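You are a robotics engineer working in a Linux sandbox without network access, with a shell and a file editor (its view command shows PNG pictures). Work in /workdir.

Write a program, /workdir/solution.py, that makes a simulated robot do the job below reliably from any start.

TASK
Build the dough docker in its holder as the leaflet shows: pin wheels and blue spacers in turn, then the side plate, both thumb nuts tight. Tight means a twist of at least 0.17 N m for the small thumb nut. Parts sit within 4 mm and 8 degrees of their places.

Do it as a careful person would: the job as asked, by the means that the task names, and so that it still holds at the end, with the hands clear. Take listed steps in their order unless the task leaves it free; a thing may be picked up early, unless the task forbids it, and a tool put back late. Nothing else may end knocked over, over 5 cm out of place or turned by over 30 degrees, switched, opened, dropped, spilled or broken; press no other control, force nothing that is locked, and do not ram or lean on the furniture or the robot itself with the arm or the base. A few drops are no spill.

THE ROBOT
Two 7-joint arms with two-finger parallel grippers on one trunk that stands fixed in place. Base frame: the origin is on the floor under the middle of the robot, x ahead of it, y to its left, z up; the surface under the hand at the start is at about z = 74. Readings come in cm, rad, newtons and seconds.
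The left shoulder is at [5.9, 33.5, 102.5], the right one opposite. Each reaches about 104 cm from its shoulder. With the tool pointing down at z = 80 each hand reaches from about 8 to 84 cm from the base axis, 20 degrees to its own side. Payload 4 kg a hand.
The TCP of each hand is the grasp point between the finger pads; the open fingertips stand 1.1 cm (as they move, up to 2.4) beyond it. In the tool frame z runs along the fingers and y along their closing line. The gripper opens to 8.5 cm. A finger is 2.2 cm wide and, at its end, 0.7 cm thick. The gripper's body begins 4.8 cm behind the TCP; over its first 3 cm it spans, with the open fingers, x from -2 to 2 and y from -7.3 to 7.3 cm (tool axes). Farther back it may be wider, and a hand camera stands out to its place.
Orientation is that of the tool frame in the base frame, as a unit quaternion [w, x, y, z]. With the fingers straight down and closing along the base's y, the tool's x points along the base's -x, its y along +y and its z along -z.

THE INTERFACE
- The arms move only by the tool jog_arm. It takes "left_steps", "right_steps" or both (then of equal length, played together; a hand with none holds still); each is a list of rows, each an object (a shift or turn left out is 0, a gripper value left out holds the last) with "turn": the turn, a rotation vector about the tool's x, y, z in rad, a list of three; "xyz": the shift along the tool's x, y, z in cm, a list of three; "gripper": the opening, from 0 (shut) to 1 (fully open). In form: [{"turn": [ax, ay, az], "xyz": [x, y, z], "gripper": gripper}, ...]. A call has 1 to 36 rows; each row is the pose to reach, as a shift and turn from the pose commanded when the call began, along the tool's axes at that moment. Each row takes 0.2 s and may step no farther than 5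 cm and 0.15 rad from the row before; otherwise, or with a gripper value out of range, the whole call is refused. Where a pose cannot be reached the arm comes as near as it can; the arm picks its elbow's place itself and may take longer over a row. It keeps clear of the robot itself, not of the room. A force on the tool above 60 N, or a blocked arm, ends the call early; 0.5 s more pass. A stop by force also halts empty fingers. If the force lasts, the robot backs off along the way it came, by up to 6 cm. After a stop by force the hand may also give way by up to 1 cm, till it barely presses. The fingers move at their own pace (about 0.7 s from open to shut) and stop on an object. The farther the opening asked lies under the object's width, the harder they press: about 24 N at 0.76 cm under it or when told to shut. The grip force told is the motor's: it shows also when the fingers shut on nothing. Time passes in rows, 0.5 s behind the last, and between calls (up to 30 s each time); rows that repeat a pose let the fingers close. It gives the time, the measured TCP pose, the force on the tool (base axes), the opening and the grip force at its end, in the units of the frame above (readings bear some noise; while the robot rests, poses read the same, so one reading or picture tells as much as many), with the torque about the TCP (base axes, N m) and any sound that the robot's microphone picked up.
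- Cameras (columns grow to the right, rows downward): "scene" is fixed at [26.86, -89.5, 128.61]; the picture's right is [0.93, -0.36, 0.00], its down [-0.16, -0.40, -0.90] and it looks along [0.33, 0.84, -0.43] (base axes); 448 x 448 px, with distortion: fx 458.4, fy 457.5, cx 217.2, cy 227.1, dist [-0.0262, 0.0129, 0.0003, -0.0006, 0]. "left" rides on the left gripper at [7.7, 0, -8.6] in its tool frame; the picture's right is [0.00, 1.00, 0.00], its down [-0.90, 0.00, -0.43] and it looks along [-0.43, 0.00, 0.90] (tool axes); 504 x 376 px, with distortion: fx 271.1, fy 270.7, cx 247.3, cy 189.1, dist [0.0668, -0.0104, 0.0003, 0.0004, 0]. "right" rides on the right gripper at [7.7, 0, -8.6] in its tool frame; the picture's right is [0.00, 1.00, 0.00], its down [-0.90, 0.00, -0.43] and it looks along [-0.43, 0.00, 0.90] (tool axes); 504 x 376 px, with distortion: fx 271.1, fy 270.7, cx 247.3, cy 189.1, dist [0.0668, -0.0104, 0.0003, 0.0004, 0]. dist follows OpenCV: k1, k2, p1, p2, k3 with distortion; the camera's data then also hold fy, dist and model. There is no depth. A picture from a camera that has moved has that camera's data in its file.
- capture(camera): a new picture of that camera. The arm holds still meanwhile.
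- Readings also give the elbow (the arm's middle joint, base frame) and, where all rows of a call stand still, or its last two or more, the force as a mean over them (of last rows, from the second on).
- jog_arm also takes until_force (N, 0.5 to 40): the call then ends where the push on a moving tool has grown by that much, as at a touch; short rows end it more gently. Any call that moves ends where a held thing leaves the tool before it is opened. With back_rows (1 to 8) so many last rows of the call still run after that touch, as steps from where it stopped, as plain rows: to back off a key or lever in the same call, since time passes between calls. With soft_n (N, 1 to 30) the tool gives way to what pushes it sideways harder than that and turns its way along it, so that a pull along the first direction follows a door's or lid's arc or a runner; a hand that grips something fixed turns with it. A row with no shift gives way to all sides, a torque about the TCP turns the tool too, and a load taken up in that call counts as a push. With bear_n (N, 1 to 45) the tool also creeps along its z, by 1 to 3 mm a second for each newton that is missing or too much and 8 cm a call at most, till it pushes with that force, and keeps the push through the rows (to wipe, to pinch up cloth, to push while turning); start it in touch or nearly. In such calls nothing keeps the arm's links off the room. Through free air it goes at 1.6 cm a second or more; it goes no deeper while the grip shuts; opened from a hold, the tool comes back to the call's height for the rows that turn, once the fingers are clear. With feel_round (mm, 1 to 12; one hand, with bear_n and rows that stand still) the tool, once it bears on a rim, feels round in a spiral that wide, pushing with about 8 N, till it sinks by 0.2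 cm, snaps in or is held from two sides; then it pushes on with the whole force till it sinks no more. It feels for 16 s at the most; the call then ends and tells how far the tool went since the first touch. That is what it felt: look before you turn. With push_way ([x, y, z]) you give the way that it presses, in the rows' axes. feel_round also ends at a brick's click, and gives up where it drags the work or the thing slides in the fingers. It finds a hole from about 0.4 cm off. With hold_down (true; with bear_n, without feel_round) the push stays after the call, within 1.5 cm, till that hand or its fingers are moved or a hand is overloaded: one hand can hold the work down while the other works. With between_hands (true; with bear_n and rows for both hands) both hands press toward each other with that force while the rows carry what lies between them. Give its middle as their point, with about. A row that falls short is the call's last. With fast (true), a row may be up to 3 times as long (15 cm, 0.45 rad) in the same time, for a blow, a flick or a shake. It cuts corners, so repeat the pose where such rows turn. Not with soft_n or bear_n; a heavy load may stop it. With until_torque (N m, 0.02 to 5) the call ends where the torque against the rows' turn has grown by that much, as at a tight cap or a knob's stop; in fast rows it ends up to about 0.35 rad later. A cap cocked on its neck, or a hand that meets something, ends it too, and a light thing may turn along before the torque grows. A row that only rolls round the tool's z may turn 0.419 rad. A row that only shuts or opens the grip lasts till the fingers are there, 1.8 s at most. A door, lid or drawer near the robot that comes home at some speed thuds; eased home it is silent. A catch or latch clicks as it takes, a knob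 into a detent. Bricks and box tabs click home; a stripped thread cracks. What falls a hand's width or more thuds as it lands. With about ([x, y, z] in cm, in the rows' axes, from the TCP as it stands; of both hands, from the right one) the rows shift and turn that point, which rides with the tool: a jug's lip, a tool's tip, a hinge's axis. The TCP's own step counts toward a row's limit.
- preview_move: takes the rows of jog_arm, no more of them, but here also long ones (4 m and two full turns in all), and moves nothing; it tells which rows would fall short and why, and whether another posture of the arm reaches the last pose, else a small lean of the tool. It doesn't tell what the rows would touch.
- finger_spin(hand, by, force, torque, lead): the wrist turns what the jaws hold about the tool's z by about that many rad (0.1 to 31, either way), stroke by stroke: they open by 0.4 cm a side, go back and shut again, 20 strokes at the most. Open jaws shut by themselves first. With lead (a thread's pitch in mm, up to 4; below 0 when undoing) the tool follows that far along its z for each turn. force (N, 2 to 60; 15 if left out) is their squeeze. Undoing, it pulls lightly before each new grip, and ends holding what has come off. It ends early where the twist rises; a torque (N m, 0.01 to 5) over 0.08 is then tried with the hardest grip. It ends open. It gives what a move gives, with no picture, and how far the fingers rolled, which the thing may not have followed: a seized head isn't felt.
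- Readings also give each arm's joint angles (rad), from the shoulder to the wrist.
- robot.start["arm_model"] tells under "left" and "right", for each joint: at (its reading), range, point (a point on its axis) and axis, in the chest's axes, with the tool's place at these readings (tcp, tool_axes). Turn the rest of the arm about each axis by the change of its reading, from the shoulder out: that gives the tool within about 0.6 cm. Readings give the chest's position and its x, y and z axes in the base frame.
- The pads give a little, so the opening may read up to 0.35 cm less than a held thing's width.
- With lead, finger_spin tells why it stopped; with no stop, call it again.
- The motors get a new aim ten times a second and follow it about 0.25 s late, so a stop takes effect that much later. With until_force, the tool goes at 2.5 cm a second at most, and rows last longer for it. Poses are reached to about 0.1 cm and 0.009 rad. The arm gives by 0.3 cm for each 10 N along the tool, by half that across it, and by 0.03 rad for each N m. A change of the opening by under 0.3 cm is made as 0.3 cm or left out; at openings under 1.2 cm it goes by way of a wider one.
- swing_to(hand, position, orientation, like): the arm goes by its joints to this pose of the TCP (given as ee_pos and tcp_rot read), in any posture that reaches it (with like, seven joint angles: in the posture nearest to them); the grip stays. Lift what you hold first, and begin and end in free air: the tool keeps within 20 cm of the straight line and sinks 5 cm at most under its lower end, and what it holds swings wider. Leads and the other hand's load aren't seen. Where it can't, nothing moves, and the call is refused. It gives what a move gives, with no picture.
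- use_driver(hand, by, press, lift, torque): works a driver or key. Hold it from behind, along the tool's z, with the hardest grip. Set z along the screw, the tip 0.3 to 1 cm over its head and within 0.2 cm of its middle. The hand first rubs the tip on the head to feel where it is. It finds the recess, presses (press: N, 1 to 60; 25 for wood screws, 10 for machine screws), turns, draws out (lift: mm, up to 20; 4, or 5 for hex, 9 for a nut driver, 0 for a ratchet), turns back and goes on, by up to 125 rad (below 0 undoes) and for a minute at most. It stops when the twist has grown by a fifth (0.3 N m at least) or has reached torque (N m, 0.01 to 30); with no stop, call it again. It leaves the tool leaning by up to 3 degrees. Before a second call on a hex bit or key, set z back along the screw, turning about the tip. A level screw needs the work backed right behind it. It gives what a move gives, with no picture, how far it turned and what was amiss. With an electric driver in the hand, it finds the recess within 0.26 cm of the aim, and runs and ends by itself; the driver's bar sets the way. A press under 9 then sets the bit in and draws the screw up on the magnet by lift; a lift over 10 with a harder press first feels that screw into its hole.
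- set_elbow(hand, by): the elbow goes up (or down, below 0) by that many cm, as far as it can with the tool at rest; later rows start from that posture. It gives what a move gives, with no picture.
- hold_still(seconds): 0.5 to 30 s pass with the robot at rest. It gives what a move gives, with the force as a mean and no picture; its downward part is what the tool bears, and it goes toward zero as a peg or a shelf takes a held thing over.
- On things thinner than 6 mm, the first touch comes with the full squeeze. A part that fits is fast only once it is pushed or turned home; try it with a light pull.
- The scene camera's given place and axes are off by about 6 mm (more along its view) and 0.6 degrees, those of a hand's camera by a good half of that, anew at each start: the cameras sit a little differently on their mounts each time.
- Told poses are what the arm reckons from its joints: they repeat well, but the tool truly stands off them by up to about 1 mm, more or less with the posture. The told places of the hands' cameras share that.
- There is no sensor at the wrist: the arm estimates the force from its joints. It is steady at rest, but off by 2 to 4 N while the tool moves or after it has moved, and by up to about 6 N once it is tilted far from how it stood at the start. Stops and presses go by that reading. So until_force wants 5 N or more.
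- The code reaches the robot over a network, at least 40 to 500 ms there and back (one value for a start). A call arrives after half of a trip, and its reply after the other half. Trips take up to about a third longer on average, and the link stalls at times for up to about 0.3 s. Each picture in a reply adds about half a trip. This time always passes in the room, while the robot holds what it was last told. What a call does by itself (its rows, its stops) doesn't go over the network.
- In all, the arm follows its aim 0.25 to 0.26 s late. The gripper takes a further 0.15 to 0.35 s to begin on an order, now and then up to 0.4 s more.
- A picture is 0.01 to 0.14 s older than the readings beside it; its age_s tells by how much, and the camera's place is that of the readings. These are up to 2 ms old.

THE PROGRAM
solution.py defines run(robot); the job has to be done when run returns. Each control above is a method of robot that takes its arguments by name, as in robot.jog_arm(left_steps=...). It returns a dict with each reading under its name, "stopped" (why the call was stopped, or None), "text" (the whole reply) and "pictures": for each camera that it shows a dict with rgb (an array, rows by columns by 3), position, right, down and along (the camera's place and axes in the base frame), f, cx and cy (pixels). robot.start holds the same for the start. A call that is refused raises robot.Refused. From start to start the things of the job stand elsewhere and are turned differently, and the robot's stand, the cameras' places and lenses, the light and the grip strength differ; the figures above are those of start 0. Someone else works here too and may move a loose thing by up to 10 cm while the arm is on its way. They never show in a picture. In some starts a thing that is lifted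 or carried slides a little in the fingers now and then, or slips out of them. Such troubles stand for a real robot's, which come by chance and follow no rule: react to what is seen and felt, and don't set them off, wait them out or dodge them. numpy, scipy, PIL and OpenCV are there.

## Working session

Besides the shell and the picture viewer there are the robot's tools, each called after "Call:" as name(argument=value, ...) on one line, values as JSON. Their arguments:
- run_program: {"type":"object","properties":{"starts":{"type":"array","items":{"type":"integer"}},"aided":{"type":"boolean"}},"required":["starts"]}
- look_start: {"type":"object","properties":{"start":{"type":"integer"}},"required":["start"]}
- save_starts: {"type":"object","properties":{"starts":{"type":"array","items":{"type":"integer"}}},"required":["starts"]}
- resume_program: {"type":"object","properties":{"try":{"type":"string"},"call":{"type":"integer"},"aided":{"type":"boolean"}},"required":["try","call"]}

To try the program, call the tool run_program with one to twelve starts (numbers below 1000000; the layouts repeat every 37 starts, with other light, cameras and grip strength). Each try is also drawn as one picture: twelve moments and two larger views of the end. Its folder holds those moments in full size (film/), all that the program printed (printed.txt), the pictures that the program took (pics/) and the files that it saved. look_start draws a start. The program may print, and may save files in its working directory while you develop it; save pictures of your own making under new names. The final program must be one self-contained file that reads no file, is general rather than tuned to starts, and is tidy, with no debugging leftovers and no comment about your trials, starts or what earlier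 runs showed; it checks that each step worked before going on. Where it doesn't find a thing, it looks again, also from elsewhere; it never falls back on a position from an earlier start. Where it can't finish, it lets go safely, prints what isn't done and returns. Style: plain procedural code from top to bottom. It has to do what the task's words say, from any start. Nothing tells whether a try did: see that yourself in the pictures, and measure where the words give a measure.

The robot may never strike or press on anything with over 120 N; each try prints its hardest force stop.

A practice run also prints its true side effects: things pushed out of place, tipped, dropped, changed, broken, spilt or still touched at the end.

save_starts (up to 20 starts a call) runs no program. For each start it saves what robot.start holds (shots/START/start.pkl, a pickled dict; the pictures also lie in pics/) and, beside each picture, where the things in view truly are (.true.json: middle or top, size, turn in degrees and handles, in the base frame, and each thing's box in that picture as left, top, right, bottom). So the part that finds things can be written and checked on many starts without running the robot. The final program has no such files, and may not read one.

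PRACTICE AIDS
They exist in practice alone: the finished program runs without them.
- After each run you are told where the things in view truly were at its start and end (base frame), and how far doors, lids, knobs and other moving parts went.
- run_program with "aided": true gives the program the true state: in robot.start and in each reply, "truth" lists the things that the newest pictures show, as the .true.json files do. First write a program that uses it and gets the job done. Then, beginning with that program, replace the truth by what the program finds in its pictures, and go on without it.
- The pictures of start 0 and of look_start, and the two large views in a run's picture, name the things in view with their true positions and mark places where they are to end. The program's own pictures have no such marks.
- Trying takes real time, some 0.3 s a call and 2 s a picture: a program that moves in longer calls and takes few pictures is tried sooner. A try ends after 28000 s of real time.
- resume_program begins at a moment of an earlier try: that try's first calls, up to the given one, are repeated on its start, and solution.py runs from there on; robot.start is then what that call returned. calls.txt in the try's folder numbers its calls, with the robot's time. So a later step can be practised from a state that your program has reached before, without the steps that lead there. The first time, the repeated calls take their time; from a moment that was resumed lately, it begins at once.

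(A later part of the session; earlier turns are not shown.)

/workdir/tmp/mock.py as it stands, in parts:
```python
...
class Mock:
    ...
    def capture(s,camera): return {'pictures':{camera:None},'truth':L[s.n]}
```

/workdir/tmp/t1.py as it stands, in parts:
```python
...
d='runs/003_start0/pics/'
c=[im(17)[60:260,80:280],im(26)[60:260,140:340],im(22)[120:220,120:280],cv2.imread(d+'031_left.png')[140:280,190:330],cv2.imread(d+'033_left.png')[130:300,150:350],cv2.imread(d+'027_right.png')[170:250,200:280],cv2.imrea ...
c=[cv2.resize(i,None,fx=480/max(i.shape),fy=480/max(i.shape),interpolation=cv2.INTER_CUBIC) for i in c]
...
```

View /workdir/tmp/s1.png

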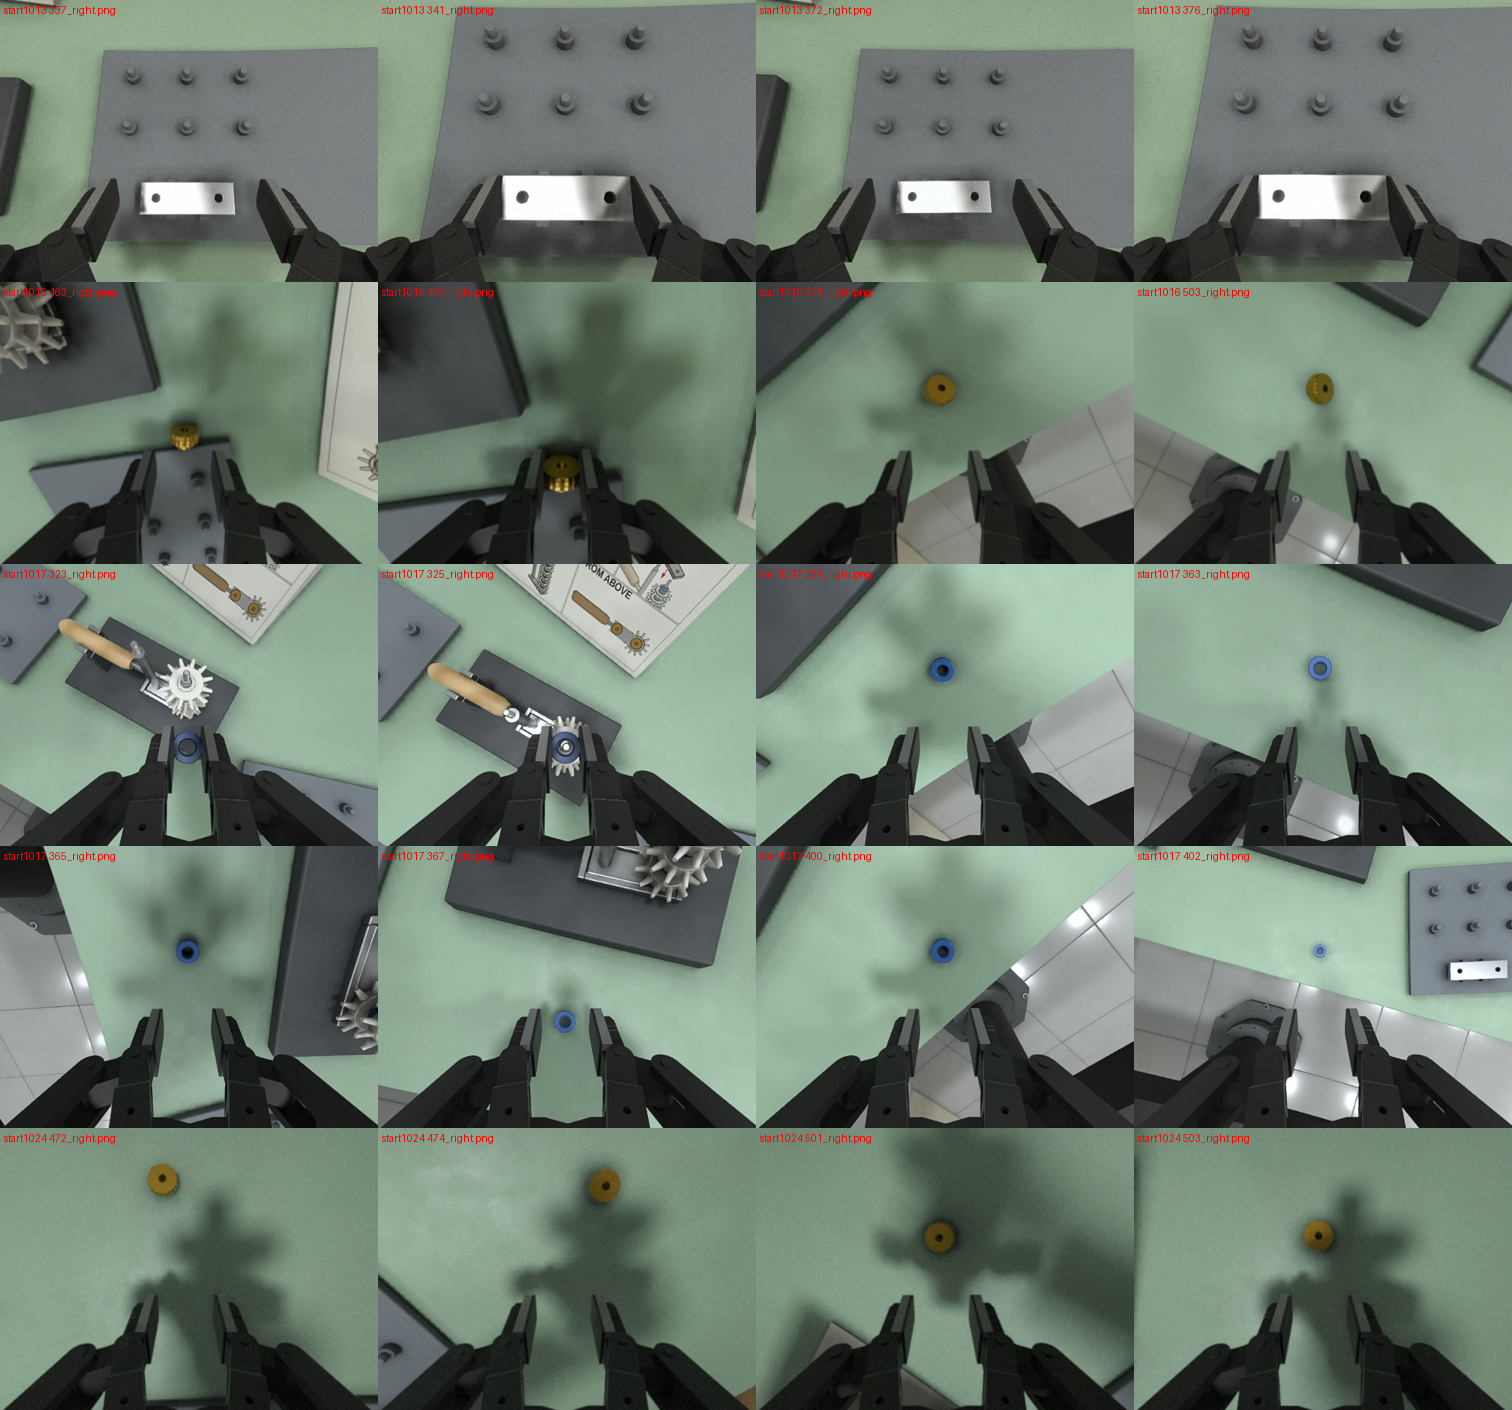

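```bash
cd /workdir; show(){ awk -v a=$2 -v b=$3 '$1>=a && $1<=b {printf "%s:%s(%.1f) ", $1,substr($4,1,1),$2-p} {p=$2} END{print ""}' $1/calls.txt; }; echo 1017; show runs/020_start1017 275 375; echo 1013; show runs/020_start1013 295 345; ls runs/020_start1017/pics | grep png | sort -n | sed -n '76,110p' | sed 's/_right.png//; s/_left.png/L/' | tr '\n' ' '; grep -h "!!" runs/0[01]*/log.txt | sed 's/  */ /g' | cut -d' ' -f4- | cut -c1-120 | sed 's/c[0-9]* //' | sort | uniq -c | sort -rn | head
```

```text
1017
275:c(0.0) 276:j(3.9) 277:s(1.8) 278:j(3.5) 279:c(0.1) 280:j(1.0) 281:j(2.0) 282:j(1.2) 283:c(0.1) 284:j(1.6) 285:j(1.1) 286:j(2.4) 287:c(0.1) 288:j(1.4) 289:c(0.1) 290:j(1.0) 291:j(4.0) 292:j(1.5) 293:j(6.0) 294:j(2.8) 295:j(1.1) 296:j(1.4) 297:j(3.0) 298:s(2.7) 299:j(1.5) 300:c(0.1) 301:j(2.0) 302:c(0.0) 303:j(2.6) 304:c(0.1) 305:j(1.8) 306:c(0.0) 307:j(2.0) 308:c(0.0) 309:j(3.1) 310:s(3.2) 311:j(1.6) 312:c(0.1) 313:j(1.6) 314:c(0.0) 315:j(2.2) 316:c(0.1) 317:j(1.9) 318:c(0.0) 319:j(3.2) 320:s(3.5) 321:j(30.0) 322:c(0.1) 323:j(2.8) 324:c(0.0) 325:j(2.8) 326:c(0.1) 327:j(4.6) 328:c(0.1) 329:j(1.0) 330:j(1.9) 331:j(1.2) 332:j(1.4) 333:j(1.1) 334:j(3.0) 335:s(2.0) 336:j(1.8) 337:c(0.0) 338:j(2.0) 339:c(0.0) 340:j(2.6) 341:c(0.1) 342:j(1.8) 343:c(0.0) 344:j(2.4) 345:c(0.1) 346:j(3.4) 347:s(3.7) 348:j(1.6) 349:c(0.0) 350:j(1.6) 351:c(0.1) 352:j(2.2) 353:c(0.0) 354:j(1.8) 355:c(0.1) 356:j(3.1) 357:s(3.8) 358:j(32.5) 359:c(0.1) 360:j(2.8) 361:c(0.0) 362:j(2.9) 363:c(0.0) 364:j(4.1) 365:c(0.0) 366:j(1.0) 367:j(2.0) 368:j(1.2) 369:c(0.0) 370:j(1.6) 371:j(1.2) 372:j(2.4) 373:c(0.0) 374:j(1.5) 375:c(0.0) 
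1013
295:s(2.1) 296:j(2.6) 297:c(0.3) 298:j(1.3) 299:j(2.3) 300:j(1.5) 301:c(0.3) 302:j(2.0) 303:j(1.5) 304:j(4.2) 305:j(2.8) 306:s(4.7) 307:j(1.8) 308:c(0.3) 309:j(2.3) 310:c(0.3) 311:j(3.2) 312:c(0.3) 313:j(2.1) 314:c(0.3) 315:j(2.3) 316:c(0.3) 317:j(3.6) 318:s(3.6) 319:j(1.8) 320:c(0.3) 321:j(2.0) 322:c(0.3) 323:j(2.5) 324:c(0.3) 325:j(2.2) 326:c(0.3) 327:j(3.5) 328:s(3.8) 329:j(18.2) 330:c(0.3) 331:j(1.3) 332:j(2.2) 333:j(1.4) 334:c(0.3) 335:j(2.0) 336:j(1.3) 337:j(4.3) 338:c(0.4) 339:j(1.7) 340:c(0.3) 341:j(1.4) 342:j(3.4) 343:j(1.4) 344:j(1.4) 345:j(1.4) 
304L 311L 315 319 323 325 337 339 341 343 345 350L 352L 354L 356L 361 363 365 367 376 378 380 382 384 389L 391L 393L 395L 400 402 404 406 410 414 416      36 !! jog_arm ['heard: thud']
      3 !! jog_arm ['stopped in row 3 (right hand): the held thing left the tool; the commanded pose is now the measured on
      2 !! jog_arm ['stopped in row 5 (right hand): the held thing left the tool; the commanded pose is now the measured on
      2 !! jog_arm ["stopped in row 9 (right hand): the force on the tool changed by as much as was asked; the commanded po
      2 !! jog_arm ["stopped in row 6 (right hand): the force on the tool changed by as much as was asked; the commanded pose no
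      1 !! jog_arm ['stopped in row 4 (right hand): the held thing left the tool; the commanded pose is now the measured one
      1 !! jog_arm ["stopped in row 8 (right hand): the force on the tool changed by as much as was asked; the commanded po
      1 !! jog_arm ["stopped in row 6 (right hand): the force on the tool changed by as much as was asked; the commanded po
      1 !! jog_arm ["stopped in row 20 (right hand): the force on the tool changed by as much as was asked; the commanded p
      1 !! jog_arm ["stopped in row 2 (right hand): the force on the tool changed by as much as was asked; the commanded po
```

```bash
cd /workdir; cat > tmp/widths.py <<'E'
import re, glob, collections
import numpy as np
W = {0.6: ('spacer', 2.0), 3.83: ('wheel', 5.23), 1.0: ('nut', 2.4), 6.35: ('plate', 7.75)}
for f in sorted(glob.glob('runs/01[2-8]_*/log.txt')):
    got = collections.defaultdict(list); cur = None; force = []
    for l in open(f):
        m = re.search(r'fingers ([\d.]+) -> ([\d.]+) ([\d.]+)', l)
        if m:
            a, w, F = map(float, m.groups()); cur = W.get(round(a, 2))
            if cur and abs(w - cur[1]) < 0.6: got[cur[0]].append(w - cur[1]); force.append(F)
            else: cur = None
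            continue
        m = re.search(r' w ([\d.]+) ', l)
        if m and cur and abs(float(m.group(1)) - cur[1]) < 0.6: got[cur[0]].append(float(m.group(1)) - cur[1])
    if force: print(f.split('/')[1], 'F %.0f' % np.median(force), ' '.join(f'{k} {min(v):.2f}/{np.median(v):.2f}/{max(v):.2f}' for k, v in sorted(got.items())))
E
python3 tmp/widths.py
```

```text
012_start0 F 24 nut -0.07/-0.07/0.07 plate 0.05/0.05/0.05 spacer -0.15/-0.08/-0.01 wheel 0.05/0.05/0.05
012_start10 F 43 nut -0.08/0.00/0.08 plate 0.05/0.05/0.05 spacer -0.16/0.00/0.00 wheel 0.05/0.05/0.05
012_start11 F 36 nut -0.09/-0.00/0.04 plate 0.06/0.06/0.06 spacer -0.15/-0.15/-0.13 wheel 0.05/0.05/0.05
012_start17 F 27 nut -0.10/-0.10/0.10 plate 0.05/0.05/0.05 spacer -0.13/-0.09/-0.05 wheel 0.03/0.03/0.03
012_start4 F 43 nut 0.03/0.10/0.10 plate 0.06/0.06/0.06 spacer -0.18/-0.11/-0.05 wheel 0.02/0.05/0.05
012_start5 F 35 nut 0.07/0.07/0.07 plate 0.05/0.05/0.05 spacer -0.15/-0.08/-0.03 wheel 0.05/0.05/0.05
014_start1 F 30 plate 0.06/0.06/0.06 spacer -0.09/0.02/0.02 wheel 0.06/0.06/0.06
014_start11 F 36 plate 0.06/0.06/0.06 spacer -0.15/-0.15/-0.13 wheel 0.05/0.05/0.05
014_start16 F 35 plate 0.06/0.06/0.06 spacer 0.00/0.00/0.00 wheel 0.01/0.01/0.01
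014_start22 F 23 nut -0.09/0.05/0.08 plate 0.04/0.04/0.04 spacer -0.10/-0.10/-0.03 wheel 0.04/0.04/0.04
014_start4 F 43 plate 0.06/0.06/0.06 spacer -0.11/-0.11/-0.11 wheel 0.05/0.05/0.05
014_start6 F 27 plate 0.05/0.05/0.05 spacer -0.11/-0.11/0.04 wheel 0.05/0.05/0.05
017_start11 F 36 plate 0.06/0.06/0.06
017_start16 F 35 nut -0.09/-0.09/-0.09 plate 0.06/0.06/0.06
017_start18 F 24 nut -0.09/-0.09/0.07 plate 0.05/0.05/0.05
017_start27 F 45 nut -0.08/0.06/0.08 plate 0.05/0.05/0.05
017_start4 F 43 nut -0.10/-0.10/0.03 plate 0.06/0.06/0.06
017_start8 F 40 nut -0.08/-0.05/0.09 plate 0.05/0.05/0.05
018_start39 F 21 nut -0.08/0.00/0.08 plate 0.05/0.05/0.05 spacer -0.16/-0.16/-0.11 wheel 0.06/0.06/0.06
018_start43 F 41 nut -0.08/-0.08/-0.08 plate 0.05/0.05/0.05 spacer 0.00/0.00/0.04 wheel 0.05/0.05/0.05
018_start50 F 42 nut -0.08/-0.02/0.03 plate 0.04/0.04/0.04 spacer -0.18/-0.06/0.05 wheel 0.05/0.05/0.05
018_start53 F 38 nut -0.08/-0.04/-0.01 plate 0.06/0.06/0.06 spacer -0.16/-0.04/-0.01 wheel 0.05/0.05/0.05
018_start57 F 39 nut -0.08/-0.04/0.00 plate 0.05/0.05/0.05 spacer -0.16/-0.16/-0.12 wheel 0.05/0.05/0.05
018_start73 F 24 nut -0.08/-0.08/-0.08 plate 0.05/0.05/0.05 spacer -0.12/-0.07/-0.07 wheel 0.05/0.05/0.05
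```

```bash
cd /workdir; cat > solution.py <<'E'
def run(robot):
    print(robot.start['text'][:1500])
    print([t for t in robot.start.get('truth', []) if 'spacer' in str(t)][-2:])
    robot.capture(camera='right')
E
```

```text
(no output)
```

Call:
resume_program(try="runs/020_start1017", call=291, aided=true)

```text
start 1017: the program ran to its end; ended at 562 s after 1 calls; force stops 0; side effects: docker wheel0 is still touched; docker spacer3 is still touched; picture: runs/021_start1017/film.png
truly, at the start (base frame, cm): pin wheel middle [60.3, 30.0, 76.3], turned -94.0 degrees; spacer ring middle [59.2, -35.3, 76.2], turned -72.0 degrees; pin wheel middle [59.7, 20.5, 76.3], turned -87.0 degrees; spacer ring middle [60.9, -40.6, 76.2], turned -72.0 degrees; pin wheel middle [59.1, 11.0, 76.3], turned -80.0 degrees; spacer ring middle [62.6, -45.8, 76.2], turned -72.0 degrees; pin wheel middle [69.3, 29.3, 76.3], turned -73.0 degrees; spacer ring middle [54.0, -37.0, 76.2], turned -72.0 degrees; pin wheel middle [68.7, 19.9, 76.3], turned -66.0 degrees; spacer ring middle [55.7, -42.3, 76.2], turned -72.0 degrees; pin wheel middle [68.0, 10.4, 76.3], turned -59.0 degrees; spacer ring middle [57.4, -47.5, 76.2], turned -72.0 degrees; side plate middle [49.5, -44.3, 76.1], turned -72.0 degrees; small thumb nut middle [70.9, -57.0, 75.1], turned 122.0 degrees; small thumb nut middle [60.0, -53.4, 75.7], turned 54.0 degrees; docker frame middle [64.5, -10.7, 83.2], turned -90.0 degrees
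truly, at the end (base frame, cm): pin wheel middle [64.5, -19.0, 87.1], turned -167.0 degrees; spacer ring middle [64.6, -19.0, 86.2], turned -49.0 degrees; pin wheel middle [64.5, -19.0, 79.2], turned -105.0 degrees; spacer ring middle [64.5, -19.0, 84.2], turned -48.0 degrees; pin wheel middle [64.6, -19.0, 85.2], turned -124.0 degrees; spacer ring middle [64.5, -19.1, 80.2], turned -47.0 degrees; pin wheel middle [64.5, -19.1, 81.2], turned -148.0 degrees; spacer ring middle [64.6, -19.0, 88.7], turned -39.0 degrees; pin wheel middle [64.5, -19.0, 77.2], turned -77.0 degrees; spacer ring middle [64.5, -19.0, 82.2], turned -45.0 degrees; pin wheel middle [64.5, -19.0, 83.2], turned -126.0 degrees; side plate middle [49.5, -44.3, 76.1], turned -72.0 degrees; small thumb nut middle [70.8, -57.0, 75.1], turned 122.0 degrees; small thumb nut middle [59.9, -53.4, 75.7], turned 54.0 degrees; docker frame middle [64.5, -10.8, 83.2], turned -90.0 degrees; docker holder middle [64.5, -13.0, 78.5], turned -90.0 degrees
time: 561.5
left_ee_pos: [42.03, 42.99, 103.01]
left_tcp_rot: [-0.011, 0.988, 0.135, 0.073]
left_contact_force: [2.7, 0.5, 0.8]
left_moment: [-0.04, 0.41, 0.21]
left_width: 6.55
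left_finger_force: 0.0
left_joint angles: [-0.457, 0.086, -0.201, 1.838, 0.023, 1.07, -0.021]
left_elbow: [8.79, 34.99, 144.41]
right_ee_pos: [63.92, -19.33, 90.16]
right_tcp_rot: [-0.078, 0.92, 0.247, 0.294]
right_contact_force: [1.0, -0.3, 1.3]
right_moment: [0.16, 0.18, 0.22]
right_width: 1.87
right_finger_force: 20.3
right_joint angles: [-0.302, 0.627, -0.606, 1.85, 0.564, 0.197, -0.105]
right_elbow: [29.11, -40.9, 136.8]
right joints allow a turn about the tool's z of: [4.538, -3.84]
chest position: [0.02, 0.01, 102.49]
chest axes: [[1.0, 0.0, 0.0], [0.0, 1.0, 0.0], [0.0, 0.0, 1.0]]
stopped in row 16 (right hand): the force on the tool changed by as much as was asked; the commanded pose now lies on the row's line, as far along as the tool got
[{'name': 'spacer ring', 'centre': [64.5, -19.0, 82.2], 'size': [2.0, 2.0, 0.9], 'yaw': -45.0, 'tilt': 0, 'foot_top_z': [81.7, 82.6]}, {'name': 'spacer ring', 'centre': [64.5, -19.0, 78.2], 'size': [2.0, 2.0, 0.9], 'yaw': -53.0, 'tilt': 0, 'foot_top_z': [77.8, 78.7]}]
```

Call:
resume_program(try="runs/020_start1017", call=331, aided=true)

```text
start 1017: the program ran to its end; ended at 655 s after 1 calls; force stops 0; side effects: none; picture: runs/022_start1017/film.png
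truly, at the start (base frame, cm): pin wheel middle [60.3, 30.0, 76.3], turned -94.0 degrees; spacer ring middle [59.2, -35.3, 76.2], turned -72.0 degrees; pin wheel middle [59.7, 20.5, 76.3], turned -87.0 degrees; spacer ring middle [60.9, -40.6, 76.2], turned -72.0 degrees; pin wheel middle [59.1, 11.0, 76.3], turned -80.0 degrees; spacer ring middle [62.6, -45.8, 76.2], turned -72.0 degrees; pin wheel middle [69.3, 29.3, 76.3], turned -73.0 degrees; spacer ring middle [54.0, -37.0, 76.2], turned -72.0 degrees; pin wheel middle [68.7, 19.9, 76.3], turned -66.0 degrees; spacer ring middle [55.7, -42.3, 76.2], turned -72.0 degrees; pin wheel middle [68.0, 10.4, 76.3], turned -59.0 degrees; spacer ring middle [57.4, -47.5, 76.2], turned -72.0 degrees; side plate middle [49.5, -44.3, 76.1], turned -72.0 degrees; small thumb nut middle [70.9, -57.0, 75.1], turned 122.0 degrees; small thumb nut middle [60.0, -53.4, 75.7], turned 54.0 degrees; docker frame middle [64.5, -10.7, 83.2], turned -90.0 degrees
truly, at the end (base frame, cm): pin wheel middle [64.5, -19.0, 87.2], turned -167.0 degrees; spacer ring middle [64.6, -19.0, 86.2], turned -49.0 degrees; pin wheel middle [64.5, -19.0, 79.2], turned -105.0 degrees; spacer ring middle [64.5, -19.0, 84.2], turned -48.0 degrees; pin wheel middle [64.6, -19.0, 85.2], turned -124.0 degrees; spacer ring middle [64.5, -19.1, 80.2], turned -47.0 degrees; pin wheel middle [64.5, -19.1, 81.2], turned -148.0 degrees; spacer ring middle [46.3, -21.3, 74.4], turned -18.0 degrees; pin wheel middle [64.5, -19.0, 77.2], turned -77.0 degrees; spacer ring middle [64.5, -19.0, 82.2], turned -45.0 degrees; pin wheel middle [64.5, -19.0, 83.2], turned -126.0 degrees; spacer ring middle [64.5, -19.0, 78.2], turned -53.0 degrees; side plate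 middle [49.5, -44.3, 76.1], turned -72.0 degrees; small thumb nut middle [70.8, -57.0, 75.1], turned 122.0 degrees; small thumb nut middle [59.9, -53.4, 75.7], turned 54.0 degrees; docker holder middle [64.5, -13.0, 78.5], turned -90.0 degrees
time: 655.2
left_ee_pos: [42.02, 43.0, 102.95]
left_tcp_rot: [-0.008, 0.988, 0.134, 0.075]
left_contact_force: [1.6, -0.8, 0.6]
left_mean force: [1.53, -0.7, 0.63]
left_moment: [0.09, 0.3, 0.16]
left_width: 6.55
left_finger_force: 0.0
left_joint angles: [-0.391, 0.08, -0.122, 1.845, 0.009, 1.066, -0.002]
left_elbow: [8.9, 34.8, 144.41]
right_ee_pos: [49.69, -13.99, 76.78]
right_tcp_rot: [-0.03, 0.961, 0.122, 0.246]
right_contact_force: [0.7, -0.6, 0.5]
right_mean force: [0.48, -0.65, 0.43]
right_moment: [0.17, 0.09, 0.21]
right_width: 0.55
right_finger_force: 0.1
right_joint angles: [0.846, 0.744, 0.506, 2.264, 0.592, -0.356, -0.901]
right_elbow: [25.51, -11.89, 133.19]
right joints allow a turn about the tool's z of: [4.712, -5.236]
chest position: [0.02, 0.01, 102.49]
chest axes: [[1.0, 0.0, 0.0], [0.0, 1.0, 0.0], [0.0, 0.0, 1.0]]
[{'name': 'spacer ring', 'centre': [46.3, -21.3, 74.4], 'size': [2.0, 2.0, 0.9], 'yaw': -18.0, 'tilt': 0, 'foot_top_z': [74.0, 74.9]}, {'name': 'spacer ring', 'centre': [64.5, -19.0, 82.2], 'size': [2.0, 2.0, 0.9], 'yaw': -45.0, 'tilt': 0, 'foot_top_z': [81.7, 82.6]}]
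```

```bash
cd /workdir; cp tmp/final_v1.py solution.py
```

```text
(no output)
```

```bash
cd /workdir; cmp solution.py runs/020_start1024/solution.py && echo same
```

```text
same
```

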